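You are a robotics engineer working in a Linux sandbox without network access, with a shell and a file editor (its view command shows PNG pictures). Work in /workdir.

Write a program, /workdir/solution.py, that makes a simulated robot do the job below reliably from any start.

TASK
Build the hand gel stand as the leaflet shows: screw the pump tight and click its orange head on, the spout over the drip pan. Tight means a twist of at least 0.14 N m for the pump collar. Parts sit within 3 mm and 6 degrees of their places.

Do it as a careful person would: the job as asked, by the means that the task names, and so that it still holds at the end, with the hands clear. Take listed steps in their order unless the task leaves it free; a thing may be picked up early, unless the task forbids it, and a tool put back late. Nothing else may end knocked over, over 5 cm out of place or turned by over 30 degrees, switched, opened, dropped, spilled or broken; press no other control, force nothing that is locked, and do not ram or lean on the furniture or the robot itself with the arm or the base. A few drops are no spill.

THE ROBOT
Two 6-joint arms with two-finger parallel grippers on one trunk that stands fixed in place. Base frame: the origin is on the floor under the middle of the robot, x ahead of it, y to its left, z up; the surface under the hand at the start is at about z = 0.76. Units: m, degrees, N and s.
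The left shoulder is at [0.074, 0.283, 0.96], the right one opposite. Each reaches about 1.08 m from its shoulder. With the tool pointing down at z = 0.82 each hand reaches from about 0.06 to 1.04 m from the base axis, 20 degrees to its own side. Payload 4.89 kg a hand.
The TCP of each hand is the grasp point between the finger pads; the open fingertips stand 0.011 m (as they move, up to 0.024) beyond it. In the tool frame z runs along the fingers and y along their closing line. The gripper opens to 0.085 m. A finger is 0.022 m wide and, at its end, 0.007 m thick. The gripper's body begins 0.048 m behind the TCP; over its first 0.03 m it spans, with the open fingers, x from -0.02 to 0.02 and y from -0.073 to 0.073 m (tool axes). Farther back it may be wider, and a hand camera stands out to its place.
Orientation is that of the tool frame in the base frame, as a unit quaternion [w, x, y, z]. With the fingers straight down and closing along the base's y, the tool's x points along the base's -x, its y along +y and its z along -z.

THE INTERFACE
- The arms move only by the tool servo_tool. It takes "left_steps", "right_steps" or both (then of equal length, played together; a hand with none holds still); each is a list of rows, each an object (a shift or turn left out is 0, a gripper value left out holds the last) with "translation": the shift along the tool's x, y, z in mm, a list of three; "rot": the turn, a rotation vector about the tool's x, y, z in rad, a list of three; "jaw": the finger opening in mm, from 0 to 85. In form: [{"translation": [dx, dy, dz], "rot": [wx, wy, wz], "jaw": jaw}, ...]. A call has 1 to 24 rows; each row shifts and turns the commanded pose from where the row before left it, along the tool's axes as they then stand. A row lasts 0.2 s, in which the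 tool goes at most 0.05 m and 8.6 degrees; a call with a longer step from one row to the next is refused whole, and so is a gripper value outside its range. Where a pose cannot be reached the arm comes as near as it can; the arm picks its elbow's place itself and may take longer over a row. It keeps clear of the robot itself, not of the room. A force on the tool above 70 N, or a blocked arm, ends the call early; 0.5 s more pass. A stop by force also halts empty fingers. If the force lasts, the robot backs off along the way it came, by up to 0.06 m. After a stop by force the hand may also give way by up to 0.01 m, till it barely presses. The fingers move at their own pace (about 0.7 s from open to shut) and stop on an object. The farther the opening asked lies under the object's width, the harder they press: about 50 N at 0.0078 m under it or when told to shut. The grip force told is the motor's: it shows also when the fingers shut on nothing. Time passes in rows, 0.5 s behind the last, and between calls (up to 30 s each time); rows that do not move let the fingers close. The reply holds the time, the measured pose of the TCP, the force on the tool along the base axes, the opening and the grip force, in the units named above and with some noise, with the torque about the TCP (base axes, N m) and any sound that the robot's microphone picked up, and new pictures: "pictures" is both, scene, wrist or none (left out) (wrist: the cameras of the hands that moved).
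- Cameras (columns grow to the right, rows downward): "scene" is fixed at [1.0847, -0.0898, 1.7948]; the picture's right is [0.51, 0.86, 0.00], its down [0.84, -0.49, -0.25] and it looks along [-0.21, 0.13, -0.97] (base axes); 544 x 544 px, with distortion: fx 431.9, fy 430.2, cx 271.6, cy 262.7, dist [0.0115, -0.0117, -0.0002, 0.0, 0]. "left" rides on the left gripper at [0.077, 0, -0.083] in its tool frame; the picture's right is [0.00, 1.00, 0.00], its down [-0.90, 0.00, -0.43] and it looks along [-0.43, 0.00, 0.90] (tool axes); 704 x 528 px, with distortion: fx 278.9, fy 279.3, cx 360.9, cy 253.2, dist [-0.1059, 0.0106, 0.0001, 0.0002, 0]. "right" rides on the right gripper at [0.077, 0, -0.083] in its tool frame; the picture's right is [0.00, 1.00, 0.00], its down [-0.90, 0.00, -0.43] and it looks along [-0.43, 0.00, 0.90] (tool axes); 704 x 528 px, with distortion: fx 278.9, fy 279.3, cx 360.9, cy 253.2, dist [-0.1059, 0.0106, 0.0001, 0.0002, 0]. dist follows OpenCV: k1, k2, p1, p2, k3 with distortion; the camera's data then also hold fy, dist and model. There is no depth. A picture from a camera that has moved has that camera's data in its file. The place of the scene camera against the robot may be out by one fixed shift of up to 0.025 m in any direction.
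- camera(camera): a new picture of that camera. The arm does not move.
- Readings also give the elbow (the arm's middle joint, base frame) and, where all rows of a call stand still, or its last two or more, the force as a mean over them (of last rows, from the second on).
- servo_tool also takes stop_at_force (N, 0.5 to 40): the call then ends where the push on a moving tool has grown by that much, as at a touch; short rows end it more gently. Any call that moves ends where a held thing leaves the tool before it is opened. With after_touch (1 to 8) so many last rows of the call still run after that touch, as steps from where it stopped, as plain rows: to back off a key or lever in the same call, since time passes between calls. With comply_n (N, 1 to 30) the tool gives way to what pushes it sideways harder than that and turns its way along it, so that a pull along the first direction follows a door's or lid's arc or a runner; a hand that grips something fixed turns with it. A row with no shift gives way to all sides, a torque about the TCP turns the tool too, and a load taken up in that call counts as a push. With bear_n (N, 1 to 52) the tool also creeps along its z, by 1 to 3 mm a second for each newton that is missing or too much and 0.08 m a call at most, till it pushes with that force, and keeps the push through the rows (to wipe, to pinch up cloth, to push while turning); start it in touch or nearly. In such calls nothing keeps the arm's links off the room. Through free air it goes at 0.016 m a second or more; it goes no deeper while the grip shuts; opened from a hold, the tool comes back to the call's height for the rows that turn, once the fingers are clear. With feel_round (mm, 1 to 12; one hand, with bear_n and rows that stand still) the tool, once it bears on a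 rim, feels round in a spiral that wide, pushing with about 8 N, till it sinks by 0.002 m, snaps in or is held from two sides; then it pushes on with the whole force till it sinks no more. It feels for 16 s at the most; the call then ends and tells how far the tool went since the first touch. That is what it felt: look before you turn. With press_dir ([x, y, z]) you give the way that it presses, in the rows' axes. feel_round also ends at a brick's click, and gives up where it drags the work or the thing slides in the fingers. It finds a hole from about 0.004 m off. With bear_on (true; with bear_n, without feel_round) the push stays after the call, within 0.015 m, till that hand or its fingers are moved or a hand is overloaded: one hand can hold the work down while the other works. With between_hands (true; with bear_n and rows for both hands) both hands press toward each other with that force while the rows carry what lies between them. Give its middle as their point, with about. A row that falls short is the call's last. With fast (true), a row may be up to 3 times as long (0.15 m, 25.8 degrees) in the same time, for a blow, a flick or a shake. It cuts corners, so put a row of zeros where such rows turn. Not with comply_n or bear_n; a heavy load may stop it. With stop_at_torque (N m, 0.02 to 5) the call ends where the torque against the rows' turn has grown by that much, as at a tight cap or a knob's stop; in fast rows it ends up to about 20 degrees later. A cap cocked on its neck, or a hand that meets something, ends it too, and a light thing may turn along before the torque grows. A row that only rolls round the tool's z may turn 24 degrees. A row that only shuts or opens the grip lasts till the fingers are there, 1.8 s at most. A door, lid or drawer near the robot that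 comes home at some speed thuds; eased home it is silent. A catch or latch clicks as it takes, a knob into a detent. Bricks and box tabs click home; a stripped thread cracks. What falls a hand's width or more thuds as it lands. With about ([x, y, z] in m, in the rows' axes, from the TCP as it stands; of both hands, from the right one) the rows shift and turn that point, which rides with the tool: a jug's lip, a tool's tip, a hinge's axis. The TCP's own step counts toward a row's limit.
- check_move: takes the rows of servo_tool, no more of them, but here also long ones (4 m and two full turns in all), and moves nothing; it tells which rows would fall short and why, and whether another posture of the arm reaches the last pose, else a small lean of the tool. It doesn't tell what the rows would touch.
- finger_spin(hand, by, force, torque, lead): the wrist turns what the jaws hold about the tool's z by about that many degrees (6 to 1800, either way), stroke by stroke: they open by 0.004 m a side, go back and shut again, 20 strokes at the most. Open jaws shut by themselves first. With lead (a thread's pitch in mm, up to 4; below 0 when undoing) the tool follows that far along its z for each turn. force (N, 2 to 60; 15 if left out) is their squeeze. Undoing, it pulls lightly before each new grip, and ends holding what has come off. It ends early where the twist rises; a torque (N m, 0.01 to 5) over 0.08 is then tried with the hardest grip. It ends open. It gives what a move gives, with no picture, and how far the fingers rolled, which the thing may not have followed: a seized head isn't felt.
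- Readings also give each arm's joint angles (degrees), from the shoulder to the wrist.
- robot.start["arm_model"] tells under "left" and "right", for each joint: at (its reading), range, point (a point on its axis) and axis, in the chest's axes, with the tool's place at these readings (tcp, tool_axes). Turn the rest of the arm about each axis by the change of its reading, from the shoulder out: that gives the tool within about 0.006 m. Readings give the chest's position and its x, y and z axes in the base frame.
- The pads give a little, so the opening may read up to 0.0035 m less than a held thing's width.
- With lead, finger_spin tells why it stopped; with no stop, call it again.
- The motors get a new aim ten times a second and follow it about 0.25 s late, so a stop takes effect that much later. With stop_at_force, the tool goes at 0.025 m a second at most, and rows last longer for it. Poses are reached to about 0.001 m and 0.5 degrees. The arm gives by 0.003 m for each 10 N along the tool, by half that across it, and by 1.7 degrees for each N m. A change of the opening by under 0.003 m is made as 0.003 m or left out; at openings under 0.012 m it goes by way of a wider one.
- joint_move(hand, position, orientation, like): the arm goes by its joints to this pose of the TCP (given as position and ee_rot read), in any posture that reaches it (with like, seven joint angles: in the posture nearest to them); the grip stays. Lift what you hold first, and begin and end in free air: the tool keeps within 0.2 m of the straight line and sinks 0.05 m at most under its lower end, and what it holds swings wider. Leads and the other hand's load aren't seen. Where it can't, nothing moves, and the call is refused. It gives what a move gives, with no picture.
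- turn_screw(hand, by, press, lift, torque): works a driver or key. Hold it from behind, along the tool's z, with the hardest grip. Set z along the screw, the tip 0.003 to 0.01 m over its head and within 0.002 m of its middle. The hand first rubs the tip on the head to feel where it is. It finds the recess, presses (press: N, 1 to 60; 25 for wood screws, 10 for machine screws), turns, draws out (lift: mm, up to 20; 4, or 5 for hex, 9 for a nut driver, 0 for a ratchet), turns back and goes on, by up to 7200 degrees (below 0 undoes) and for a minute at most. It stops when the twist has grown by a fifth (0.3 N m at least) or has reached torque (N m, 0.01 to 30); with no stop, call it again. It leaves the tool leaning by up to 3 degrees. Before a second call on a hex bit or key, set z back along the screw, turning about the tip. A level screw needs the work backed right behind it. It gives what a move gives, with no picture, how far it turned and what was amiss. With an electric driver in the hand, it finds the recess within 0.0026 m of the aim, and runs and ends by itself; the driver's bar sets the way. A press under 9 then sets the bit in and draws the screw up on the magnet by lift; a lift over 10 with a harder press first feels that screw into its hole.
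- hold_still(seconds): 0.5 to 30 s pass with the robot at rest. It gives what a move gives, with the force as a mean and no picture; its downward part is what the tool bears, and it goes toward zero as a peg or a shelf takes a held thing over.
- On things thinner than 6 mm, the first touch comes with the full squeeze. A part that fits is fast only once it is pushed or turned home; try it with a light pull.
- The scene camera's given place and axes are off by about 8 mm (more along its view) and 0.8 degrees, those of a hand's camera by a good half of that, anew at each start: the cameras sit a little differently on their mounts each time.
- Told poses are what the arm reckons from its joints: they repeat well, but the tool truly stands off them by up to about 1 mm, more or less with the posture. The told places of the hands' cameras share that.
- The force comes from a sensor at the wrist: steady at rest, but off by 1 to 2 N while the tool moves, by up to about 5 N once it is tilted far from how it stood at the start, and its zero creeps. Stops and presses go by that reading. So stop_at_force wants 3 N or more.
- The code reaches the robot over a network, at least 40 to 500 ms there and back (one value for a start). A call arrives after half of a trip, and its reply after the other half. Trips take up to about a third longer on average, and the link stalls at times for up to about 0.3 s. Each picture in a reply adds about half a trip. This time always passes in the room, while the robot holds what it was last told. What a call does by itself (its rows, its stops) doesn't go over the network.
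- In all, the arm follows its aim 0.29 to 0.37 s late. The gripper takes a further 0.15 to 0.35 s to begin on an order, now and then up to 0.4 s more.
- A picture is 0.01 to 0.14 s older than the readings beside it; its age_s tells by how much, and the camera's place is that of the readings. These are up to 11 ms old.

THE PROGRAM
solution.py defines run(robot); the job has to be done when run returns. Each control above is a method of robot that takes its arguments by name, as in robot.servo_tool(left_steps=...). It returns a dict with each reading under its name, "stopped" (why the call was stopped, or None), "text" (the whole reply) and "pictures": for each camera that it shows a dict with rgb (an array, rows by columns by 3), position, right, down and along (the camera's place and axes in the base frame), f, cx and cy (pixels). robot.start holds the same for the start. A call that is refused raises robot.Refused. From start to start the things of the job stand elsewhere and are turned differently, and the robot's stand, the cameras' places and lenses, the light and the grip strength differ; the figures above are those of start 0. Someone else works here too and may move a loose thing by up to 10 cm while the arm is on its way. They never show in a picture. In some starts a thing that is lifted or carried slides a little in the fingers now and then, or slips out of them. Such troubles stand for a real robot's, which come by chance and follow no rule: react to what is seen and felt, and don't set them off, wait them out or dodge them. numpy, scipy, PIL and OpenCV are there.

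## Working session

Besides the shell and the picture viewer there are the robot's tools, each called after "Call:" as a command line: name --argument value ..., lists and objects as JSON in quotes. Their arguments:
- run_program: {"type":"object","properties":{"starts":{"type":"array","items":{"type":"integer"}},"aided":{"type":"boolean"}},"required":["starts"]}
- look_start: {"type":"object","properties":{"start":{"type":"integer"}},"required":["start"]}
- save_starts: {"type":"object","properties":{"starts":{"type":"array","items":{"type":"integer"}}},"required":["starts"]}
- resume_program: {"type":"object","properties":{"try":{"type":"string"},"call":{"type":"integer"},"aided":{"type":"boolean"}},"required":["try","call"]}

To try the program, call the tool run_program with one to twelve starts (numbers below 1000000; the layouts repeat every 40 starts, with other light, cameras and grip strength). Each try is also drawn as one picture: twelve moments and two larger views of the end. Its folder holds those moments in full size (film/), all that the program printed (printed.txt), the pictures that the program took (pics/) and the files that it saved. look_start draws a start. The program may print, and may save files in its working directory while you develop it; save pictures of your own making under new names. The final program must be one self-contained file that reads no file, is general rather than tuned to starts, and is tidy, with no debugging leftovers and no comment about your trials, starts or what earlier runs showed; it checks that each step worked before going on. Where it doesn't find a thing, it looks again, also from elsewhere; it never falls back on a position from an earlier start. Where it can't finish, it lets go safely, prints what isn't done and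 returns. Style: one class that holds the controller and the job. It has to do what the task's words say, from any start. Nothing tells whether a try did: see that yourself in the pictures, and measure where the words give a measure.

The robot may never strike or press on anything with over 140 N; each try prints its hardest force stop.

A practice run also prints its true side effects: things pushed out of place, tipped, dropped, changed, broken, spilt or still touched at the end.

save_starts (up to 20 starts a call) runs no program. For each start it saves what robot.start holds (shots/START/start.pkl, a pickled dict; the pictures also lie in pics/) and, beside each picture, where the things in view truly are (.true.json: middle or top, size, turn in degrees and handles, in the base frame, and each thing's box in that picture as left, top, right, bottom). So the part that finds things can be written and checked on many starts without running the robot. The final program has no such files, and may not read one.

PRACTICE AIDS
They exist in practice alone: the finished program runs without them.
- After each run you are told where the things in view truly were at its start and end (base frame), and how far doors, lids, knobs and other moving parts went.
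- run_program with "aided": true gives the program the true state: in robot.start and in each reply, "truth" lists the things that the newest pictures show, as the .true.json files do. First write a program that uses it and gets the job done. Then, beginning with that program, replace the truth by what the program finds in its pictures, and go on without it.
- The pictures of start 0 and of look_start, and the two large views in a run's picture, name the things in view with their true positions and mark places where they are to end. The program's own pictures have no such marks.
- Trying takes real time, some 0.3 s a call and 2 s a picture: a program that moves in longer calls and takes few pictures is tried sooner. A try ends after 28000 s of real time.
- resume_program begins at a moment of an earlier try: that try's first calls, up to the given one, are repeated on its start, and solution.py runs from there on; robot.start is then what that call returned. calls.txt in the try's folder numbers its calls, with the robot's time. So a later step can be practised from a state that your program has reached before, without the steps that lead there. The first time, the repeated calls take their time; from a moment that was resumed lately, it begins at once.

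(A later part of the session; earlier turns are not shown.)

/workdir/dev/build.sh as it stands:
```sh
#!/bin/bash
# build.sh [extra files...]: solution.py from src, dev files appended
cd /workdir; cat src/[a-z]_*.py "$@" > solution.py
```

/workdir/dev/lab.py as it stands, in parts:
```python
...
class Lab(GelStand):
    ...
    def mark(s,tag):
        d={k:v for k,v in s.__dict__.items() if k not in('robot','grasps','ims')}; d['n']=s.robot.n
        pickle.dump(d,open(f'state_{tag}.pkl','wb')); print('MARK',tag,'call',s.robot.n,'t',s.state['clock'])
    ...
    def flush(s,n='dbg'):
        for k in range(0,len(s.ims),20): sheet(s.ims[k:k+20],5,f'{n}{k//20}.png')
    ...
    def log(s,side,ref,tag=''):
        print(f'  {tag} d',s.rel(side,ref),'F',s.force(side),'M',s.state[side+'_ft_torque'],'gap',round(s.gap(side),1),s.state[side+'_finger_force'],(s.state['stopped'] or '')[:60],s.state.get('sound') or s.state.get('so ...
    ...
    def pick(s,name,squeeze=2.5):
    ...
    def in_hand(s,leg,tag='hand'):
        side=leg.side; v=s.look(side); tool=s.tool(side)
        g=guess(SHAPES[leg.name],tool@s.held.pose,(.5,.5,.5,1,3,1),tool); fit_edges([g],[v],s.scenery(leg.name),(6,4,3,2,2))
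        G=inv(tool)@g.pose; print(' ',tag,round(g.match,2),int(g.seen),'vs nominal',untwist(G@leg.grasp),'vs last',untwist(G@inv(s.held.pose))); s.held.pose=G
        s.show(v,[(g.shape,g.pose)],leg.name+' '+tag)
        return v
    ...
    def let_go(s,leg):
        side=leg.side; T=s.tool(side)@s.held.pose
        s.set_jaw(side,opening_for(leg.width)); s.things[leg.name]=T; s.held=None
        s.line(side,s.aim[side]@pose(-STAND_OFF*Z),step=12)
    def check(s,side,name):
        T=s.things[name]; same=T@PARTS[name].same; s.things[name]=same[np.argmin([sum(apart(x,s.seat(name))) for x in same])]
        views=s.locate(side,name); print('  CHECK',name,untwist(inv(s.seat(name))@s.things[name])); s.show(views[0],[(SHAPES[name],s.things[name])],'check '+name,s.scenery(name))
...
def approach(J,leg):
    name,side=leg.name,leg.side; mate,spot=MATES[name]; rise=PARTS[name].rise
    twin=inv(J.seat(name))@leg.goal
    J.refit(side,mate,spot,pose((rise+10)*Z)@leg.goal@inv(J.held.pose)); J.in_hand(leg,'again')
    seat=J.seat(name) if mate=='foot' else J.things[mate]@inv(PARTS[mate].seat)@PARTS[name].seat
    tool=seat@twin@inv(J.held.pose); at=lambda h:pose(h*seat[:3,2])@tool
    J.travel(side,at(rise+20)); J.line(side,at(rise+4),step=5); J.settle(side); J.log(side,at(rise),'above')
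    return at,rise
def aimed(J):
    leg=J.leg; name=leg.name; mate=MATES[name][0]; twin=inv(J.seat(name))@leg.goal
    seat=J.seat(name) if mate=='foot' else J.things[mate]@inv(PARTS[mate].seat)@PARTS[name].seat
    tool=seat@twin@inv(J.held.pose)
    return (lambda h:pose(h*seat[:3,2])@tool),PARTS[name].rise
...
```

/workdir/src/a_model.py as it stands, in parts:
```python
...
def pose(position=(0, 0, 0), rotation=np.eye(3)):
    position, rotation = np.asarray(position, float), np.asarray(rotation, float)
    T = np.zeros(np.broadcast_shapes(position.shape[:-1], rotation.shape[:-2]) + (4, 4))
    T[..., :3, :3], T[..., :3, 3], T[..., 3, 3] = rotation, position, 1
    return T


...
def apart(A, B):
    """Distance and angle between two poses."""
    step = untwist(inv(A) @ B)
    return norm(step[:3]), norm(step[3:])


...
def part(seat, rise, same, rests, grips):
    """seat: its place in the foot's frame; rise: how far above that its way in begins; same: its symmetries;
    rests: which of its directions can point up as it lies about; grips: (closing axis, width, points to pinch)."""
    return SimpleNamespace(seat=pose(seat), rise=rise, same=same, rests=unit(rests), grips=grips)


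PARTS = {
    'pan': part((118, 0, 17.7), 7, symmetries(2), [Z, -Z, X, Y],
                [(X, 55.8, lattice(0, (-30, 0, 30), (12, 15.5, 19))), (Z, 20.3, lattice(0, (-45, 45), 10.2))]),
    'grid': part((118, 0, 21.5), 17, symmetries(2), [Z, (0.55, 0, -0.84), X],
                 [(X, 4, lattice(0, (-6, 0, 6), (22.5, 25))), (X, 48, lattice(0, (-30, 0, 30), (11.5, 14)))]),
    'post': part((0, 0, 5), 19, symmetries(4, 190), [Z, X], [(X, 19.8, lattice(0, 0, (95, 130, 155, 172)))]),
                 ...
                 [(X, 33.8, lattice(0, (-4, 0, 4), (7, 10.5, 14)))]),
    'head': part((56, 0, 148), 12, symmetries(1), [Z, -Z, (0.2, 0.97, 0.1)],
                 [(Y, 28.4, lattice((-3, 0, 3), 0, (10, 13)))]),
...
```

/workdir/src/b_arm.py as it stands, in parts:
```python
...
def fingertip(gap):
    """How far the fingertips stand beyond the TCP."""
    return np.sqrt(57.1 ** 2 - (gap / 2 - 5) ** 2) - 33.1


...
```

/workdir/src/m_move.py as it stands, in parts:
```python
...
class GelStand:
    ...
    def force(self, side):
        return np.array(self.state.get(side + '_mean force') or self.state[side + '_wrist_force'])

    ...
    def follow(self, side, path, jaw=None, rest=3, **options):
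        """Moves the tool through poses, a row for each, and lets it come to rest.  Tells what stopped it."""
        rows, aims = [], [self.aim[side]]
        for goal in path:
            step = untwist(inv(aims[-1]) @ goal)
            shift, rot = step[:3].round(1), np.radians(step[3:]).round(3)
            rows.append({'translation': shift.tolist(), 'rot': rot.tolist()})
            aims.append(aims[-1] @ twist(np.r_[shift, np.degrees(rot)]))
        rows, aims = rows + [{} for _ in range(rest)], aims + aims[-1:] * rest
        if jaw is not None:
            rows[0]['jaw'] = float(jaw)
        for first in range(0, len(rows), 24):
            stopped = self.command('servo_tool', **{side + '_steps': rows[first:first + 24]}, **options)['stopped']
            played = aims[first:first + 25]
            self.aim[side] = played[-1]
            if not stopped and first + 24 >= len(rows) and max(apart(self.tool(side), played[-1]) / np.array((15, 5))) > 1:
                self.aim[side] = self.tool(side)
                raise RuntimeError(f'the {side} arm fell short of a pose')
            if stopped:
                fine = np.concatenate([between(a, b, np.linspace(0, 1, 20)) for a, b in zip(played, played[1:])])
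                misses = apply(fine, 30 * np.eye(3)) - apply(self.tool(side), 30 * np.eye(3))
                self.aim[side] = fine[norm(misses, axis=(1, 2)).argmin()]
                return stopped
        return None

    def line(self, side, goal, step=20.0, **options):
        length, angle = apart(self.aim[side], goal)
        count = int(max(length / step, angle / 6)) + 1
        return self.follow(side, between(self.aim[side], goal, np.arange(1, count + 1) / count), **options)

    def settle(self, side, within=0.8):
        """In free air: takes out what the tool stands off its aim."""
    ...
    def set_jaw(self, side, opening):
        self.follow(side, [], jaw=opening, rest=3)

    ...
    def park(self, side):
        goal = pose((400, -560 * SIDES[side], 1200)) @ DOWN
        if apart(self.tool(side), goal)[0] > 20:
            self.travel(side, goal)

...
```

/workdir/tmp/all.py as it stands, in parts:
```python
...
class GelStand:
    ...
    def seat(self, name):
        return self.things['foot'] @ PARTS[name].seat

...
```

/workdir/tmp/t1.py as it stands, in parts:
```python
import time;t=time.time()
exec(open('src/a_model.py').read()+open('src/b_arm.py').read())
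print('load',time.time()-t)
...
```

```bash
cd /workdir && cat runs/021_start16/printed.txt | head -50 | cut -c1-900
```

```text
  at d [ 0.16  0.01  0.17  0.13  0.1  34.65] F [-0.14  0.28  0.55] M [-0.01, -0.04, -0.01] gap 43.9 0.0  
MARK stroke0 call 482 t 994.7
  grip d [ 0.16  0.01  0.17  0.13  0.1  34.65] F [-0.19  0.25  0.56] M [-0.09, -0.04, -0.01] gap 33.1 16.7  
  turn d [  0.26  -0.09   0.27   0.     0.21 -35.43] F [0.35 0.66 0.31] M [0.0, 0.0, 0.0] gap 33.1 16.6  
  open d [  0.26  -0.09   0.27   0.     0.21 -35.43] F [0.13 0.31 0.1 ] M [-0.09, 0.05, -0.02] gap 43.7 0.0  
MARK stroke1 call 487 t 1008.1
  grip d [ 0.16  0.01  0.47  0.02  0.21 34.79] F [0.21 0.49 0.53] M [-0.03, 0.05, -0.03] gap 33.1 17.3  
  turn d [  0.06   0.01  -0.03   0.24  -0.14 -34.82] F [-0.07  1.04  0.55] M [0.01, 0.03, -0.03] gap 33.1 17.1 stopped in row 20 (right hand): the torque grew by the amoun 
clock: 1017.3
left_position: [0.4014, 0.5603, 1.1992]
left_ee_rot: [-0.003, 0.0, 1.0, 0.0]
left_wrist_force: [0.6, -0.9, 0.9]
left_mean force: [0.68, -0.56, 0.79]
left_ft_torque: [0.1, 0.1, 0.01]
left_finger_gap: 0.0456
left_finger_force: 0.0
left_joint angles: [-43.5, -19.0, 0.0, 97.2, 77.9, 90.2, -43.4]
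left_elbow: [-0.0359, 0.3199, 1.3619]
right_position: [0.7034, -0.0202, 0.9168]
right_ee_rot: [0.001, 0.3, 0.954, 0.002]
right_wrist_force: [0.2, 0.2, 0.7]
right_mean force: [-0.07, 1.04, 0.55]
right_ft_torque: [0.01, 0.03, -0.03]
right_finger_gap: 0.0331
right_finger_force: 17.1
right_joint angles: [21.6, 40.1, 0.0, 68.8, 109.1, 89.9, 56.5]
right_elbow: [0.3121, -0.3129, 1.285]
right joints allow a turn about the tool's z of: [110.0, -230.0]
chest position: [0.0001, 0.0001, 0.9601]
chest axes: [[1.0, 0.0, 0.0], [0.0, 1.0, -0.0001], [0.0, 0.0001, 1.0]]
stopped in row 20 (right hand): the torque grew by the amount asked; the commanded pose is now the measured one
  still d [  0.06   0.11  -0.03   0.24  -0.14 -34.71] F [0.33 0.27 0.51] M [-0.05, 0.05, -0.03] gap 33.1 17.5  
  more d [  0.06   0.31  -0.13   0.35  -0.03 -36.27] F [0.36 1.09 0.21] M [0.08, 0.01, 0.03] gap 33.1 17.4  
  more d [  0.16   0.51  -0.13   0.47  -0.03 -37.72] F [0.3  0.79 0.32] M [0.09, 0.0, 0.05] gap 33.1 17.1  
  more d [  0.26   0.91  -0.13   0.35   0.09 -39.06] F [0.79 1.5  0.3 ] M [0.16, -0.05, 0.06] gap 33.1 16.8  
  more d [ -0.24   0.41  -0.03   0.7   -0.03 -40.4 ] F [1.49 1.78 0.5 ] M [0.1, -0.08, 0.07] gap 33.1 17.5  
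  more d [  0.16   0.91  -0.03   0.47   0.09 -41.74] F [0.73 1.99 0.37] M [0.12, -0.14, 0.08] gap 33.1 17.7  
  more d [  0.36   0.51  -0.03   0.47  -0.03 -43.34] F [0.45 2.03 0.46] M [0.17, 0.05, 0.09] gap 33.1 17.5  
  more d [  0.06   0.51  -0.03   0.47  -0.14 -45.08] F [1.27 1.97 0.55] M [0.12, -0.1, 0.1] gap 33.1 17.2  
  more d [ -0.04   0.41  -0.03   0.59  -0.14 -46.17] F [2.16 2.4  0.39] M [0.16, -0.24, 0.14] gap 33.1 17.3  
  more d [  0.26   1.01   0.07   0.59  -0.03 -47.45] F [1.22 2.31 0.57] M [0.2, -0.14, 0.14] gap 33.1 16.9  
  more d [  0.16   0.81   0.07   0.59  -0.14 -49.3 ] F [1.9  2.5  0.62] M [0.22, -0.24, 0.15] gap 33.1 17.2  
  more d [  0.06   0.51   0.07   0.71  -0.03 -50.47] F [2.1  2.56 0.46] M [0.19, -0.19, 0.16] gap 33.1 17.1  
  more d [  0.36   0.81   0.17   0.59  -0.03 -52.37] F [1.71 2.43 0.35] M [0.17, -0.07, 0.14] gap 33.1 17.3  
  more d [  0.16   0.71   0.17   0.71   0.09 -53.5 ] F [2.06 2.74 0.43] M [0.21, -0.18, 0.18] gap 33.1 17.4  
  more d [  0.06   0.51   0.17   0.71   0.09 -55.19] F [2.1  2.59 0.27] M [0.18, -0.25, 0.2] gap 33.1 17.1  
  open d [  0.26   0.21  -0.03   0.24   0.21 -55.7 ] F [0.44 0.92 0.25] M [-0.04, -0.05, -0.02] gap 44.4 0.1  
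locate pump 0.8 445 [ 0.4  0.2 -0.8] tilt 0.32 z 889.68
  CHECK pump [-0.08 -1.69 -6.07 -0.29  0.17 -3.24]
locate bottle 0.71 668 [-0.2 -1.3 -2.1] tilt 4.19 z 792.99
```

```bash
cd /workdir && echo /workdir/runs/021_start16/state_screwed.pkl > dev/resume.txt
cat > dev/x1.py <<'EOF'
def run(robot):
    PARTS['pump'].seat=pose((56,0,119))
    J=Lab(robot); side='right'
    J.things['bottle']=J.seat('bottle'); J.things['pump']=pose(J.things['pump'][:3,3],J.things['foot'][:3,:3])
    try:
        leg=J.pick('head'); side=leg.side; print(leg.final)
        at,rise=approach(J,leg); J.mark('above_head')
        J.line(side,at(-5),step=0.7,stop_at_force=4); J.log(side,at(0),'touch'); J.mark('touch_head')
        J.in_hand(leg,'touch')
        for i in range(30):
            J.line(side,pose(-1*Z)@J.aim[side]); J.log(side,at(0),'push')
            print([l for l in J.state['text'].split('\n') if 'sound' in l or 'click' in l or 'heard' in l],[k for k in J.state if 'sound' in k or 'hear' in k])
            if J.force(side)[2]>45: break
        J.in_hand(leg,'pushed')
        J.let_go(leg); J.check(side,'head'); J.mark('set_head')
    finally: J.flush()
EOF
dev/build.sh dev/draw.py dev/lab.py dev/x1.py
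```

```text
(no output)
```

Call:
resume_program --try "021_start16" --call 516 --aided true

```text
start 16: the program ran to its end; ended at 1165 s after 61 calls; force stops 0; side effects: none; picture: runs/022_start16/film.png
truly, at the start (base frame, m): drip pan middle [0.563, 0.221, 0.781], turned -76.0 degrees; drip grid middle [0.774, 0.229, 0.785], turned -19.0 degrees; square post middle [0.805, 0.13, 0.866], turned -90.0 degrees; bottle cradle middle [0.674, 0.129, 0.786], turned 108.0 degrees; spacer sleeve middle [0.795, 0.337, 0.788], turned 3.0 degrees; empty refill bottle middle [0.714, -0.152, 0.826], turned 134.0 degrees; neck ring middle [0.597, -0.284, 0.781], turned 145.0 degrees; hand gel sign middle [0.844, -0.285, 0.816], turned 18.0 degrees; pump collar middle [0.889, -0.133, 0.777], turned -96.0 degrees; pump head middle [0.507, -0.171, 0.769], turned -83.0 degrees; wet wipe pack middle [0.602, 0.509, 0.836], turned -7.0 degrees; gel stand foot middle [0.693, -0.02, 0.783], turned -90.0 degrees; green parts board middle [0.71, -0.02, 0.808], turned -90.0 degrees; wet wipe pack middle [0.708, 0.462, 0.785], turned -4.0 degrees; wet wipe pack middle [0.692, 0.565, 0.876], turned -87.0 degrees; wet wipe pack middle [0.434, 0.488, 0.785], turned -40.0 degrees
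truly, at the end (base frame, m): drip pan middle [0.643, -0.02, 0.798], turned -90.0 degrees; drip grid middle [0.642, -0.02, 0.806], turned -90.0 degrees; square post middle [0.76, -0.02, 0.871], turned -91.0 degrees; bottle cradle middle [0.725, -0.019, 0.81], turned -92.0 degrees; spacer sleeve middle [0.76, -0.02, 0.853], turned -91.0 degrees; empty refill bottle middle [0.703, -0.018, 0.85], turned 178.0 degrees; neck ring middle [0.727, -0.02, 0.891], turned -91.0 degrees; hand gel sign middle [0.844, -0.285, 0.816], turned 18.0 degrees; pump collar middle [0.703, -0.018, 0.871], turned 25.0 degrees; pump head middle [0.686, -0.018, 0.936], turned -91.0 degrees; gel stand foot middle [0.693, -0.02, 0.783], turned -90.0 degrees; green parts board middle [0.71, -0.02, 0.808], turned -90.0 degrees; gel stand leaflet middle [1.047, -0.162, 0.893], turned -90.0 degrees; travel wipe sachet middle [0.453, 0.538, 0.815], turned -78.0 degrees; wet wipe pack middle [0.602, 0.509, 0.836], turned -7.0 degrees; wet wipe pack middle [0.434, 0.488, 0.785], turned -40.0 degrees
truly, parts that move: kitchen scale tare button slides from 0 (shut) to 2 (open) mm: -0 at the start, -0 to -0 on the way, -0 at the end
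3] F [ 0.16  0.69 15.64] M [-0.08, 0.0, -0.02] gap 28.8 17.5  
[] []
  push d [ 0.22  0.59  6.53  0.23 -0.43  0.03] F [-0.93 -0.11 18.04] M [-0.1, 0.03, -0.01] gap 28.8 18.0  
[] []
  push d [ 0.02  0.39  6.13  0.23 -0.54  0.03] F [-0.43  0.49 19.14] M [-0.08, 0.01, -0.01] gap 28.8 17.4  
[] []
  push d [ 0.32  0.69  6.13  0.23 -0.54  0.03] F [-1.35 -0.19 20.11] M [-0.09, -0.04, -0.01] gap 28.8 17.6  
[] []
  push d [ 0.32  0.39  5.93  0.23 -0.65  0.03] F [-0.7   0.44 21.52] M [-0.08, 0.04, -0.02] gap 28.8 18.1  
[] []
  push d [ 0.52  0.39  5.43  0.23 -0.65  0.03] F [-0.38  0.6  22.07] M [-0.04, -0.02, -0.02] gap 28.8 17.8  
[] []
  push d [ 0.52  0.39  4.33  0.23 -0.65  0.03] F [-0.39  0.55 22.14] M [-0.03, -0.02, -0.02] gap 28.8 17.9  
[] []
  push d [ 0.92  0.29  3.33  0.23 -0.65  0.03] F [-0.52  0.56 22.1 ] M [-0.03, -0.01, 0.0] gap 28.8 17.8  
[] []
  push d [ 1.12  0.39  2.43  0.23 -0.65  0.03] F [-0.69  0.61 21.91] M [-0.08, -0.05, -0.01] gap 28.8 17.7  
[] []
  push d [ 0.82  0.69  1.43  0.11 -0.77  0.03] F [ 0.23 -0.08 21.91] M [-0.1, 0.03, -0.02] gap 28.8 17.1  
[] []
  push d [ 1.22  0.49  0.23  0.23 -0.65  0.03] F [-0.64  0.16 21.93] M [0.02, 0.0, -0.02] gap 28.8 17.9  
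[] []
  push d [ 1.22  0.49 -0.97  0.23 -0.65  0.03] F [-0.46  0.19 21.74] M [-0.08, -0.03, 0.0] gap 28.3 17.4  
[] []
  push d [ 0.82  0.79 -2.07  0.11 -0.65  0.03] F [-0.02  0.1  21.48] M [-0.12, -0.06, -0.01] gap 28.3 17.0  
[] []
  push d [ 1.22  0.29 -3.47  0.23 -0.65  0.03] F [-0.69  0.53 21.28] M [-0.07, -0.05, -0.01] gap 28.3 17.2  
[] []
  push d [ 1.22  0.29 -3.57  0.23 -0.65  0.03] F [-0.65  0.54 20.92] M [-0.06, -0.03, -0.01] gap 28.3 17.1  
[] []
  push d [ 1.02  0.59 -5.27  0.23 -0.65  0.03] F [-0.37  0.56 21.29] M [-0.13, -0.03, 0.0] gap 28.3 16.6  
[] []
  push d [ 0.92  0.39 -6.47  0.23 -0.65  0.03] F [ 0.6   1.02 20.96] M [-0.03, 0.03, 0.0] gap 28.3 17.4  
[] []
  push d [ 0.92  0.29 -7.77  0.23 -0.65  0.03] F [-0.37  0.76 21.13] M [-0.03, 0.0, 0.0] gap 28.3 16.6  
[] []
  push d [ 0.72  0.59 -8.17  0.11 -0.77  0.03] F [ 0.58  0.05 20.86] M [-0.04, 0.01, 0.01] gap 28.3 18.1  
[] []
  push d [ 1.22  0.59 -8.77  0.23 -0.65  0.03] F [-0.04  0.07 21.71] M [-0.06, 0.0, 0.01] gap 28.3 18.0  
[] []
  pushed 0.43 199 vs nominal [ 0.42 -0.35 -0.38 -0.57 -0.49  0.19] vs last [0.07 0.12 0.08 0.06 0.6  0.03]
CHEAT [  0.8  -0.3 -17. ]
locate head 0.78 433 [ 0.2 -0.4 -1.4] tilt 3.02 z 924.46
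  CHECK head [-0.1  -1.89  5.71  0.45 -2.96 -0.59]
MARK set_head call 577 t 1165.0
```

```bash
cd /workdir && cat runs/022_start16/printed.txt | head -80 | cut -c1-400
```

```text
locate head 0.75 428 [ 0.5 -0.7 -0.5] tilt 0.23 z 759.33
leg head right True 28.4 [ -0.     0.    29.25 180.     0.     0.  ]
  at d [ 0.16  0.25 -0.47 -0.05 -0.26 -0.21] F [0.26 0.53 0.61] M [-0.11, 0.01, -0.02] gap 44.4 0.1  
  lifted d [-0.04  0.05 -0.17 -0.05 -0.26 -0.21] F [-0.04  0.26  0.17] M [-0.03, 0.01, -0.04] gap 28.8 18.2  
  hand 0.58 202 vs nominal [ 0.41 -0.09 -0.37  0.29 -1.12  0.84] vs last [ 0.22  0.14  0.1   0.36 -1.37  1.05]
True
  mate pump 0.81 418 moved [ 0.06  0.13 -0.01  0.1  -0.03  0.  ] vs seat [-0.02 -1.56 -0.08  0.1  -0.03  0.  ]
  again 0.72 200 vs nominal [ 0.36 -0.27 -0.44 -0.35 -1.06  0.07] vs last [-0.06 -0.17 -0.08 -0.62  0.05 -0.78]
  above d [-0.39 -0.03  3.83 -0.   -0.08  0.03] F [-0.27  0.61  0.55] M [-0.1, -0.05, 0.0] gap 28.8 17.1  
MARK above_head call 538 t 1105.6
  touch d [-0.18  0.19  9.73 -0.   -0.08  0.03] F [-0.3  0.3  0.6] M [-0.04, -0.06, -0.01] gap 28.8 17.2 stopped in row 13 (right hand): the force on the tool change 
MARK touch_head call 539 t 1108.8
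  touch 0.69 200 vs nominal [ 0.35 -0.47 -0.45 -0.64 -1.08  0.15] vs last [-0.   -0.2  -0.01 -0.29 -0.02  0.08]
  push d [-0.18  0.19  9.73 -0.   -0.2   0.03] F [0.07 0.48 2.87] M [-0.07, -0.07, -0.01] gap 28.8 18.0  
[] []
  push d [-0.08  0.19  9.73 -0.   -0.2   0.03] F [-0.06  0.36  5.23] M [-0.07, -0.05, -0.01] gap 28.8 17.9  
[] []
  push d [-0.08  0.29  9.43 -0.   -0.2   0.03] F [-0.22  0.29  6.74] M [-0.05, 0.0, -0.02] gap 28.8 17.9  
[] []
  push d [-0.08  0.29  9.43 -0.   -0.2   0.03] F [-0.31  0.23  7.09] M [-0.11, 0.0, -0.01] gap 28.8 17.7  
[] []
  push d [-0.18  0.29  9.03 -0.   -0.2   0.03] F [-0.47  0.14  8.31] M [-0.07, -0.06, -0.01] gap 28.8 17.2  
[] []
  push d [-0.28  0.59  7.63  0.11 -0.31  0.03] F [-0.31 -0.1   9.3 ] M [-0.03, 0.03, -0.01] gap 28.8 17.6  
[] []
  push d [-0.18  0.59  7.63  0.11 -0.31  0.03] F [-0.4  -0.2  11.01] M [-0.06, 0.03, -0.02] gap 28.8 17.5  
[] []
  push d [-0.18  0.69  7.23  0.11 -0.31  0.03] F [-0.52 -0.3  12.3 ] M [-0.04, 0.01, 0.0] gap 28.8 18.2  
[] []
  push d [-0.08  0.69  7.13  0.11 -0.31  0.03] F [-0.64 -0.32 13.06] M [-0.01, 0.01, -0.01] gap 28.8 18.0  
[] []
  push d [ 0.32  0.59  7.33  0.11 -0.31  0.03] F [-0.86 -0.47 14.84] M [-0.06, -0.02, -0.01] gap 28.8 17.6  
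[] []
  push d [ 0.02  0.29  6.93  0.23 -0.54  0.03] F [ 0.16  0.69 15.64] M [-0.08, 0.0, -0.02] gap 28.8 17.5  
[] []
  push d [ 0.22  0.59  6.53  0.23 -0.43  0.03] F [-0.93 -0.11 18.04] M [-0.1, 0.03, -0.01] gap 28.8 18.0  
[] []
  push d [ 0.02  0.39  6.13  0.23 -0.54  0.03] F [-0.43  0.49 19.14] M [-0.08, 0.01, -0.01] gap 28.8 17.4  
[] []
  push d [ 0.32  0.69  6.13  0.23 -0.54  0.03] F [-1.35 -0.19 20.11] M [-0.09, -0.04, -0.01] gap 28.8 17.6  
[] []
  push d [ 0.32  0.39  5.93  0.23 -0.65  0.03] F [-0.7   0.44 21.52] M [-0.08, 0.04, -0.02] gap 28.8 18.1  
[] []
  push d [ 0.52  0.39  5.43  0.23 -0.65  0.03] F [-0.38  0.6  22.07] M [-0.04, -0.02, -0.02] gap 28.8 17.8  
[] []
  push d [ 0.52  0.39  4.33  0.23 -0.65  0.03] F [-0.39  0.55 22.14] M [-0.03, -0.02, -0.02] gap 28.8 17.9  
[] []
  push d [ 0.92  0.29  3.33  0.23 -0.65  0.03] F [-0.52  0.56 22.1 ] M [-0.03, -0.01, 0.0] gap 28.8 17.8  
[] []
  push d [ 1.12  0.39  2.43  0.23 -0.65  0.03] F [-0.69  0.61 21.91] M [-0.08, -0.05, -0.01] gap 28.8 17.7  
[] []
  push d [ 0.82  0.69  1.43  0.11 -0.77  0.03] F [ 0.23 -0.08 21.91] M [-0.1, 0.03, -0.02] gap 28.8 17.1  
[] []
  push d [ 1.22  0.49  0.23  0.23 -0.65  0.03] F [-0.64  0.16 21.93] M [0.02, 0.0, -0.02] gap 28.8 17.9  
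[] []
  push d [ 1.22  0.49 -0.97  0.23 -0.65  0.03] F [-0.46  0.19 21.74] M [-0.08, -0.03, 0.0] gap 28.3 17.4  
[] []
  push d [ 0.82  0.79 -2.07  0.11 -0.65  0.03] F [-0.02  0.1  21.48] M [-0.12, -0.06, -0.01] gap 28.3 17.0  
[] []
  push d [ 1.22  0.29 -3.47  0.23 -0.65  0.03] F [-0.69  0.53 21.28] M [-0.07, -0.05, -0.01] gap 28.3 17.2  
[] []
  push d [ 1.22  0.29 -3.57  0.23 -0.65  0.03] F [-0.65  0.54 20.92] M [-0.06, -0.03, -0.01] gap 28.3 17.1  
[] []
  push d [ 1.02  0.59 -5.27  0.23 -0.65  0.03] F [-0.37  0.56 21.29] M [-0.13, -0.03, 0.0] gap 28.3 16.6  
[] []
  push d [ 0.92  0.39 -6.47  0.23 -0.65  0.03] F [ 0.6   1.02 20.96] M [-0.03, 0.03, 0.0] gap 28.3 17.4  
[] []
  push d [ 0.92  0.29 -7.77  0.23 -0.65  0.03] F [-0.37  0.76 21.13] M [-0.03, 0.0, 0.0] gap 28.3 16.6  
[] []
  push d [ 0.72  0.59 -8.17  0.11 -0.77  0.03] F [ 0.58  0.05 20.86] M [-0.04, 0.01, 0.01] gap 28.3 18.1  
[] []
  push d [ 1.22  0.59 -8.77  0.23 -0.65  0.03] F [-0.04  0.07 21.71] M [-0.06, 0.0, 0.01] gap 28.3 18.0  
[] []
  pushed 0.43 199 vs nominal [ 0.42 -0.35 -0.38 -0.57 -0.49  0.19] vs last [0.07 0.12 0.08 0.06 0.6  0.03]
CHEAT [  0.8  -0.3 -17. ]
locate head 0.78 433 [ 0.2 -0.4 -1.4] tilt 3.02 z 924.46
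  CHECK head [-0.1  -1.89  5.71  0.45 -2.96 -0.59]
MARK set_head call 577 t 1165.0
```

```bash
cd /workdir && echo /workdir/runs/022_start16/state_touch_head.pkl > dev/resume.txt && cat > dev/x1.py <<'EOF'
def run(robot):
    PARTS['pump'].seat=pose((56,0,119))
    J=Lab(robot); leg=J.leg; side=leg.side; at,rise=aimed(J)
    try:
        J.set_jaw(side,20); J.log(side,at(0),'hard')
        keys=set(J.state)
        for i in range(30):
            J.line(side,pose(-1.5*Z)@J.aim[side]); J.log(side,at(0),'push')
            if set(J.state)-keys: print({k:J.state[k] for k in set(J.state)-keys}, J.state['text'][-300:])
            if J.force(side)[2]>52: break
        for i in range(12):
            J.line(side,pose(3*Z)@J.aim[side]); J.log(side,at(0),'pull')
            if set(J.state)-keys: print({k:J.state[k] for k in set(J.state)-keys}, J.state['text'][-300:])
            if J.force(side)[2]<1: break
        J.in_hand(leg,'pushed')
        J.let_go(leg); J.check(side,'head'); J.mark('set_head')
    finally: J.flush()
EOF
dev/build.sh dev/draw.py dev/lab.py dev/x1.py
```

```text
(no output)
```

Call:
resume_program --try "022_start16" --call 539 --aided true

```text
start 16: the program crashed; ended at 1135 s after 17 calls; force stops 0; side effects: gs head is still touched; picture: runs/023_start16/film.png
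truly, at the start (base frame, m): drip pan middle [0.563, 0.221, 0.781], turned -76.0 degrees; drip grid middle [0.774, 0.229, 0.785], turned -19.0 degrees; square post middle [0.805, 0.13, 0.866], turned -90.0 degrees; bottle cradle middle [0.674, 0.129, 0.786], turned 108.0 degrees; spacer sleeve middle [0.795, 0.337, 0.788], turned 3.0 degrees; empty refill bottle middle [0.714, -0.152, 0.826], turned 134.0 degrees; neck ring middle [0.597, -0.284, 0.781], turned 145.0 degrees; hand gel sign middle [0.844, -0.285, 0.816], turned 18.0 degrees; pump collar middle [0.889, -0.133, 0.777], turned -96.0 degrees; pump head middle [0.507, -0.171, 0.769], turned -83.0 degrees; wet wipe pack middle [0.602, 0.509, 0.836], turned -7.0 degrees; gel stand foot middle [0.693, -0.02, 0.783], turned -90.0 degrees; green parts board middle [0.71, -0.02, 0.808], turned -90.0 degrees; wet wipe pack middle [0.708, 0.462, 0.785], turned -4.0 degrees; wet wipe pack middle [0.692, 0.565, 0.876], turned -87.0 degrees; wet wipe pack middle [0.434, 0.488, 0.785], turned -40.0 degrees
truly, at the end (base frame, m): drip pan middle [0.643, -0.02, 0.798], turned -90.0 degrees; drip grid middle [0.642, -0.02, 0.806], turned -90.0 degrees; square post middle [0.76, -0.02, 0.871], turned -91.0 degrees; bottle cradle middle [0.725, -0.019, 0.81], turned -92.0 degrees; spacer sleeve middle [0.76, -0.02, 0.853], turned -91.0 degrees; empty refill bottle middle [0.704, -0.019, 0.85], turned 178.0 degrees; neck ring middle [0.727, -0.02, 0.891], turned -91.0 degrees; hand gel sign middle [0.844, -0.285, 0.816], turned 18.0 degrees; pump collar middle [0.704, -0.019, 0.871], turned 25.0 degrees; pump head middle [0.686, -0.018, 0.93], turned -90.0 degrees; gel stand foot middle [0.693, -0.02, 0.783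], turned -90.0 degrees; green parts board middle [0.71, -0.02, 0.808], turned -90.0 degrees; gel stand leaflet middle [1.047, -0.162, 0.893], turned -90.0 degrees; travel wipe sachet middle [0.453, 0.538, 0.815], turned -78.0 degrees; wet wipe pack middle [0.602, 0.509, 0.836], turned -7.0 degrees; wet wipe pack middle [0.434, 0.488, 0.785], turned -40.0 degrees
 0.11 -0.2   0.03] F [-0.49  0.14  8.11] M [-0.08, 0.02, -0.02] gap 28.8 35.8  
  push d [ 0.12  0.39  8.03  0.11 -0.2   0.03] F [-0.31  0.05  9.11] M [-0.09, -0.04, -0.01] gap 28.8 35.9  
  push d [ 0.12  0.49  7.93  0.11 -0.31  0.03] F [-0.47 -0.04 11.01] M [-0.05, 0.03, -0.01] gap 28.8 35.6  
  push d [ 0.02  0.29  7.33  0.11 -0.31  0.03] F [-0.75 -0.24 13.94] M [-0.06, 0.03, -0.01] gap 28.8 35.9  
  push d [ 0.12  0.39  6.83 -0.   -0.43  0.03] F [-1.04 -0.3  15.89] M [-0.08, -0.05, -0.01] gap 28.8 35.8  
  push d [ 0.02  0.19  6.83  0.11 -0.54  0.03] F [-0.2   0.79 18.03] M [-0.11, -0.03, -0.01] gap 28.8 35.9  
  push d [ 0.22  0.49  6.43  0.11 -0.43  0.03] F [-1.34 -0.19 19.97] M [-0.1, 0.0, -0.01] gap 28.8 35.9  
  push d [ 0.22  0.29  5.83  0.23 -0.65  0.03] F [-0.79  0.42 21.99] M [-0.06, 0.05, -0.02] gap 28.8 35.8  
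  push d [ 0.22  0.39  5.13  0.23 -0.65  0.03] F [-0.86  0.6  22.7 ] M [-0.03, -0.06, -0.02] gap 28.8 35.7  
  push d [ 0.32  0.39  5.13  0.23 -0.65  0.03] F [-1.32  0.46 25.7 ] M [-0.08, -0.02, -0.02] gap 28.8 35.8  
  push d [ 0.52  0.29  1.83  0.23 -0.65  0.03] F [-1.41  0.42 25.07] M [-0.05, 0.0, -0.01] gap 28.8 35.4  
{'heard': 'snap'} force: 35.4
right_joint angles: [21.8, 39.4, 0.0, 64.8, 103.6, 90.0, 21.8]
right_elbow: [0.3079, -0.3129, 1.288]
right joints allow a turn about the tool's z of: [150.0, -190.0]
chest position: [-0.0004, -0.0, 0.9601]
chest axes: [[1.0, 0.0, 0.0006], [0.0, 1.0, 0.0], [-0.0006, 0.0, 1.0]]
heard: snap
  push d [ 0.62  0.29  1.43  0.23 -0.65  0.03] F [-1.3   0.5  23.74] M [-0.06, 0.03, -0.01] gap 28.8 35.4  
  push d [ 0.72  0.39  1.43  0.23 -0.77  0.03] F [-1.77  0.29 27.41] M [-0.09, 0.04, -0.01] gap 28.8 35.3  
Traceback (most recent call last):
  File "solution.py", line 987, in run
    J.line(side,pose(-1.5*Z)@J.aim[side]); J.log(side,at(0),'push')
    ~~~~~~^^^^^^^^^^^^^^^^^^^^^^^^^^^^^^^
  File "solution.py", line 626, in line
    return self.follow(side, between(self.aim[side], goal, np.arange(1, count + 1) / count), **options)
           ~~~~~~~~~~~^^^^^^^^^^^^^^^^^^^^^^^^^^^^^^^^^^^^^^^^^^^^^^^^^^^^^^^^^^^^^^^^^^^^^^^^^^^^^^^^^
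  File "solution.py", line 615, in follow
    raise RuntimeError(f'the {side} arm fell short of a pose')
RuntimeError: the right arm fell short of a pose
```

```bash
cd /workdir && cat runs/023_start16/printed.txt | head -80 | cut -c1-400
```

```text
  hard d [-0.18  0.19  9.73  0.11 -0.08  0.03] F [-0.02  0.5   0.62] M [-0.06, -0.04, -0.02] gap 28.8 35.5  
  push d [-0.08  0.19  9.63  0.11 -0.2   0.03] F [0.02 0.42 3.15] M [-0.09, -0.04, -0.01] gap 28.8 35.8  
  push d [-0.08  0.29  9.43  0.11 -0.2   0.03] F [-0.3   0.27  6.64] M [-0.06, -0.05, -0.02] gap 28.8 35.5  
  push d [ 0.12  0.29  9.03  0.11 -0.2   0.03] F [-0.49  0.14  8.11] M [-0.08, 0.02, -0.02] gap 28.8 35.8  
  push d [ 0.12  0.39  8.03  0.11 -0.2   0.03] F [-0.31  0.05  9.11] M [-0.09, -0.04, -0.01] gap 28.8 35.9  
  push d [ 0.12  0.49  7.93  0.11 -0.31  0.03] F [-0.47 -0.04 11.01] M [-0.05, 0.03, -0.01] gap 28.8 35.6  
  push d [ 0.02  0.29  7.33  0.11 -0.31  0.03] F [-0.75 -0.24 13.94] M [-0.06, 0.03, -0.01] gap 28.8 35.9  
  push d [ 0.12  0.39  6.83 -0.   -0.43  0.03] F [-1.04 -0.3  15.89] M [-0.08, -0.05, -0.01] gap 28.8 35.8  
  push d [ 0.02  0.19  6.83  0.11 -0.54  0.03] F [-0.2   0.79 18.03] M [-0.11, -0.03, -0.01] gap 28.8 35.9  
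  push d [ 0.22  0.49  6.43  0.11 -0.43  0.03] F [-1.34 -0.19 19.97] M [-0.1, 0.0, -0.01] gap 28.8 35.9  
  push d [ 0.22  0.29  5.83  0.23 -0.65  0.03] F [-0.79  0.42 21.99] M [-0.06, 0.05, -0.02] gap 28.8 35.8  
  push d [ 0.22  0.39  5.13  0.23 -0.65  0.03] F [-0.86  0.6  22.7 ] M [-0.03, -0.06, -0.02] gap 28.8 35.7  
  push d [ 0.32  0.39  5.13  0.23 -0.65  0.03] F [-1.32  0.46 25.7 ] M [-0.08, -0.02, -0.02] gap 28.8 35.8  
  push d [ 0.52  0.29  1.83  0.23 -0.65  0.03] F [-1.41  0.42 25.07] M [-0.05, 0.0, -0.01] gap 28.8 35.4  
{'heard': 'snap'} force: 35.4
right_joint angles: [21.8, 39.4, 0.0, 64.8, 103.6, 90.0, 21.8]
right_elbow: [0.3079, -0.3129, 1.288]
right joints allow a turn about the tool's z of: [150.0, -190.0]
chest position: [-0.0004, -0.0, 0.9601]
chest axes: [[1.0, 0.0, 0.0006], [0.0, 1.0, 0.0], [-0.0006, 0.0, 1.0]]
heard: snap
  push d [ 0.62  0.29  1.43  0.23 -0.65  0.03] F [-1.3   0.5  23.74] M [-0.06, 0.03, -0.01] gap 28.8 35.4  
  push d [ 0.72  0.39  1.43  0.23 -0.77  0.03] F [-1.77  0.29 27.41] M [-0.09, 0.04, -0.01] gap 28.8 35.3  
Traceback (most recent call last):
  File "solution.py", line 987, in run
    J.line(side,pose(-1.5*Z)@J.aim[side]); J.log(side,at(0),'push')
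    ~~~~~~^^^^^^^^^^^^^^^^^^^^^^^^^^^^^^^
  File "solution.py", line 626, in line
    return self.follow(side, between(self.aim[side], goal, np.arange(1, count + 1) / count), **options)
           ~~~~~~~~~~~^^^^^^^^^^^^^^^^^^^^^^^^^^^^^^^^^^^^^^^^^^^^^^^^^^^^^^^^^^^^^^^^^^^^^^^^^^^^^^^^^
  File "solution.py", line 615, in follow
    raise RuntimeError(f'the {side} arm fell short of a pose')
RuntimeError: the right arm fell short of a pose
```

```bash
cd /workdir
python - <<'EOF'
s=open('src/m_move.py').read()
s=s.replace("""            if not stopped and first + 24 >= len(rows) and max(apart(self.tool(side), played[-1]) / np.array((15, 5))) > 1:
                self.aim[side] = self.tool(side)
                raise RuntimeError(f'the {side} arm fell short of a pose')
""","")
open('src/m_move.py','w').write(s)
s=open('src/a_model.py').read()
s=s.replace("part((56, 0, 148), 12","part((56, 0, 150), 10")
open('src/a_model.py','w').write(s)
EOF
cat > dev/x1.py <<'EOF'
def run(robot):
    PARTS['pump'].seat=pose((56,0,119))
    J=Lab(robot); leg=J.leg; side=leg.side; at,rise=aimed(J)
    try:
        for i in range(3):
            J.line(side,pose(-3*Z)@J.aim[side]); J.log(side,at(0),'push')
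        J.line(side,pose(J.tool(side)[:3,3],J.aim[side][:3,:3]),step=4); J.log(side,at(0),'relax')
        J.let_go(leg); J.set_jaw(side,0)
        top=J.things['head']@pose((0,0,18.4))
        tool=pose(top[:3,3]+fingertip(0)*Z,J.aim[side][:3,:3])
        J.line(side,pose(6*Z)@tool,step=8); J.settle(side); J.line(side,pose(-6*Z)@tool,step=1,stop_at_force=4); J.log(side,tool,'touch')
        for i in range(12):
            J.line(side,pose(-4*Z)@J.aim[side],step=2); J.log(side,tool,'push'); 
            if 'heard' in J.state: print('HEARD',J.state['heard'])
            if J.force(side)[2]>50: break
        J.line(side,pose(30*Z)@tool,step=6);
        J.set_jaw(side,50); J.things['head']=J.seat('head'); J.check(side,'head'); J.mark('set_head')
        leg=J.pick('sign'); side=leg.side; print(leg.final)
        at,rise=approach(J,leg); J.mark('above_sign')
        J.line(side,at(rise-8),step=0.7,stop_at_force=3); J.log(side,at(0),'enter')
        J.line(side,at(-12),step=1,stop_at_force=6); J.log(side,at(0),'home'); print(J.state.get('heard'))
        for i in range(4):
            J.line(side,pose(-2*Z)@J.aim[side],step=2); J.log(side,at(0),'push'); print(J.state.get('heard'))
        J.line(side,pose(J.tool(side)[:3,3],J.aim[side][:3,:3]),step=4); J.log(side,at(0),'relax')
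        J.let_go(leg); J.check(side,'sign'); J.park(side); J.mark('set_sign')
    finally: J.flush()
EOF
dev/build.sh dev/draw.py dev/lab.py dev/x1.py
```

```text
(no output)
```

Call:
resume_program --try "022_start16" --call 539 --aided true

```text
start 16: the program ran to its end; ended at 1227 s after 62 calls; force stops 0; side effects: none; picture: runs/024_start16/film.png
truly, at the start (base frame, m): drip pan middle [0.563, 0.221, 0.781], turned -76.0 degrees; drip grid middle [0.774, 0.229, 0.785], turned -19.0 degrees; square post middle [0.805, 0.13, 0.866], turned -90.0 degrees; bottle cradle middle [0.674, 0.129, 0.786], turned 108.0 degrees; spacer sleeve middle [0.795, 0.337, 0.788], turned 3.0 degrees; empty refill bottle middle [0.714, -0.152, 0.826], turned 134.0 degrees; neck ring middle [0.597, -0.284, 0.781], turned 145.0 degrees; hand gel sign middle [0.844, -0.285, 0.816], turned 18.0 degrees; pump collar middle [0.889, -0.133, 0.777], turned -96.0 degrees; pump head middle [0.507, -0.171, 0.769], turned -83.0 degrees; wet wipe pack middle [0.602, 0.509, 0.836], turned -7.0 degrees; gel stand foot middle [0.693, -0.02, 0.783], turned -90.0 degrees; green parts board middle [0.71, -0.02, 0.808], turned -90.0 degrees; wet wipe pack middle [0.708, 0.462, 0.785], turned -4.0 degrees; wet wipe pack middle [0.692, 0.565, 0.876], turned -87.0 degrees; wet wipe pack middle [0.434, 0.488, 0.785], turned -40.0 degrees
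truly, at the end (base frame, m): drip pan middle [0.643, -0.02, 0.798], turned -90.0 degrees; drip grid middle [0.642, -0.02, 0.806], turned -90.0 degrees; square post middle [0.76, -0.02, 0.871], turned -91.0 degrees; bottle cradle middle [0.725, -0.019, 0.81], turned -92.0 degrees; spacer sleeve middle [0.76, -0.02, 0.853], turned -91.0 degrees; empty refill bottle middle [0.705, -0.018, 0.85], turned 178.0 degrees; neck ring middle [0.728, -0.02, 0.891], turned -91.0 degrees; hand gel sign middle [0.76, -0.021, 0.989], turned 90.0 degrees; pump collar middle [0.705, -0.018, 0.871], turned 25.0 degrees; pump head middle [0.687, -0.018, 0.931], turned -90.0 degrees; travel wipe sachet middle [0.453, 0.538, 0.815], turned -78.0 degrees; wet wipe pack middle [0.602, 0.509, 0.836], turned -7.0 degrees; wet wipe pack middle [0.434, 0.488, 0.785], turned -40.0 degrees; wet wipe pack middle [0.597, 0.648, 0.834], turned -165.0 degrees; wet wipe pack middle [0.514, 0.559, 0.785], turned -37.0 degrees; wet wipe pack middle [0.692, 0.565, 0.876], turned -87.0 degrees
truly, parts that move: kitchen scale tare button slides from 0 (shut) to 2 (open) mm: -0 at the start, -0 to -0 on the way, -0 at the end
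p 0.0 26.8  
HEARD snap
  push d [-0.06  0.56 -4.68  0.24 -0.63  0.01] F [-1.86  0.19 25.92] M [-0.02, 0.06, -0.02] gap 0.0 26.9  
  push d [ 0.14  0.66 -4.88  0.35 -0.75  0.01] F [-2.71 -0.28 33.66] M [-0.09, 0.07, -0.03] gap 0.0 26.7  
  push d [ 0.44  0.86 -4.98  0.35 -0.86  0.01] F [-3.66 -0.83 41.01] M [-0.13, 0.08, -0.03] gap 0.0 27.1  
  push d [ 1.04  0.96 -5.08  0.35 -0.97  0.01] F [-4.4  -1.23 46.94] M [-0.16, 0.1, -0.02] gap 0.0 26.8  
  push d [ 0.94  0.66 -5.28  0.58 -1.2   0.01] F [-3.49 -0.23 54.17] M [-0.11, 0.23, -0.02] gap 0.0 26.8  
locate head 0.81 423 [ 0.  -0.4 -1.4] tilt 0.36 z 920.41
  CHECK head [-1.44 -2.02 -0.34  0.29  0.22 -0.33]
MARK set_head call 564 t 1156.2
locate sign 0.84 1066 [-0.  -0.4 -0.5] tilt 0.34 z 771.02
leg sign right True 5.0 [   0.      0.     76.95  127.28 -127.28    0.  ]
  at d [-0.39  0.32  0.26  0.43 -0.28  0.02] F [-0.05  0.62  0.5 ] M [-0.14, -0.02, -0.01] gap 20.9 0.0  
  lifted d [-0.99  0.42 -0.04  0.41 -0.16  0.02] F [-0.22  0.61 -0.4 ] M [-0.11, -0.03, -0.04] gap 4.8 34.3  
  hand 0.68 353 vs nominal [-0.45 -0.1   0.35 -0.18 -0.51  0.03] vs last [-0.17  0.32  0.09 -0.5  -0.9   0.01]
True
  mate post 0.77 180 moved [-0.45  0.66 -0.   -0.02  0.29 -0.17] vs seat [-1.73  0.55 -0.22  0.18  0.33  0.11]
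  again 0.74 345 vs nominal [-0.37  0.23  0.49  0.04 -0.62  0.25] vs last [ 0.08  0.33  0.14  0.22 -0.12  0.21]
  above d [-0.66  0.06  3.86  0.17 -0.06  0.06] F [-0.39  0.46 -0.03] M [-0.08, -0.1, -0.01] gap 4.8 34.1  
MARK above_sign call 586 t 1192.8
  enter d [-0.38  0.13 13.56  0.17 -0.06  0.06] F [-0.34  0.51 -0.07] M [-0.05, -0.09, -0.01] gap 4.8 34.1  
  home d [-0.98 -0.27  1.06  0.33 -0.06  0.06] F [0.  0.5 1.3] M [-0.03, -0.01, -0.02] gap 4.8 34.1 stopped in row 17 (right hand): the force on the tool change 
None
  push d [-1.08 -0.17  0.96  0.33 -0.06  0.14] F [-0.23  0.41  4.13] M [-0.06, -0.02, -0.02] gap 4.8 34.1  
None
  push d [-1.08 -0.17  0.96  0.33 -0.06  0.14] F [-0.32  0.32  7.75] M [-0.07, -0.01, -0.02] gap 4.8 34.6  
None
  push d [-0.78 -0.37  0.96  0.33 -0.06  0.14] F [-0.28  0.36 11.33] M [-0.14, 0.13, -0.02] gap 4.8 33.8  
None
  push d [-0.98 -0.27  0.96  0.33 -0.22  0.14] F [-0.36  0.22 14.96] M [-0.07, 0.13, -0.02] gap 4.8 34.3  
None
  relax d [-1.48 -0.67  1.06  0.33 -0.06  0.14] F [0.01 0.63 0.99] M [-0.02, -0.04, -0.03] gap 4.8 34.4  
locate sign 0.76 1128 [-0.5  0.  -0.3] tilt 0.82 z 944.27
  CHECK sign [-0.9   0.36  1.54  0.09  0.84  0.46]
MARK set_sign call 601 t 1226.8
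```

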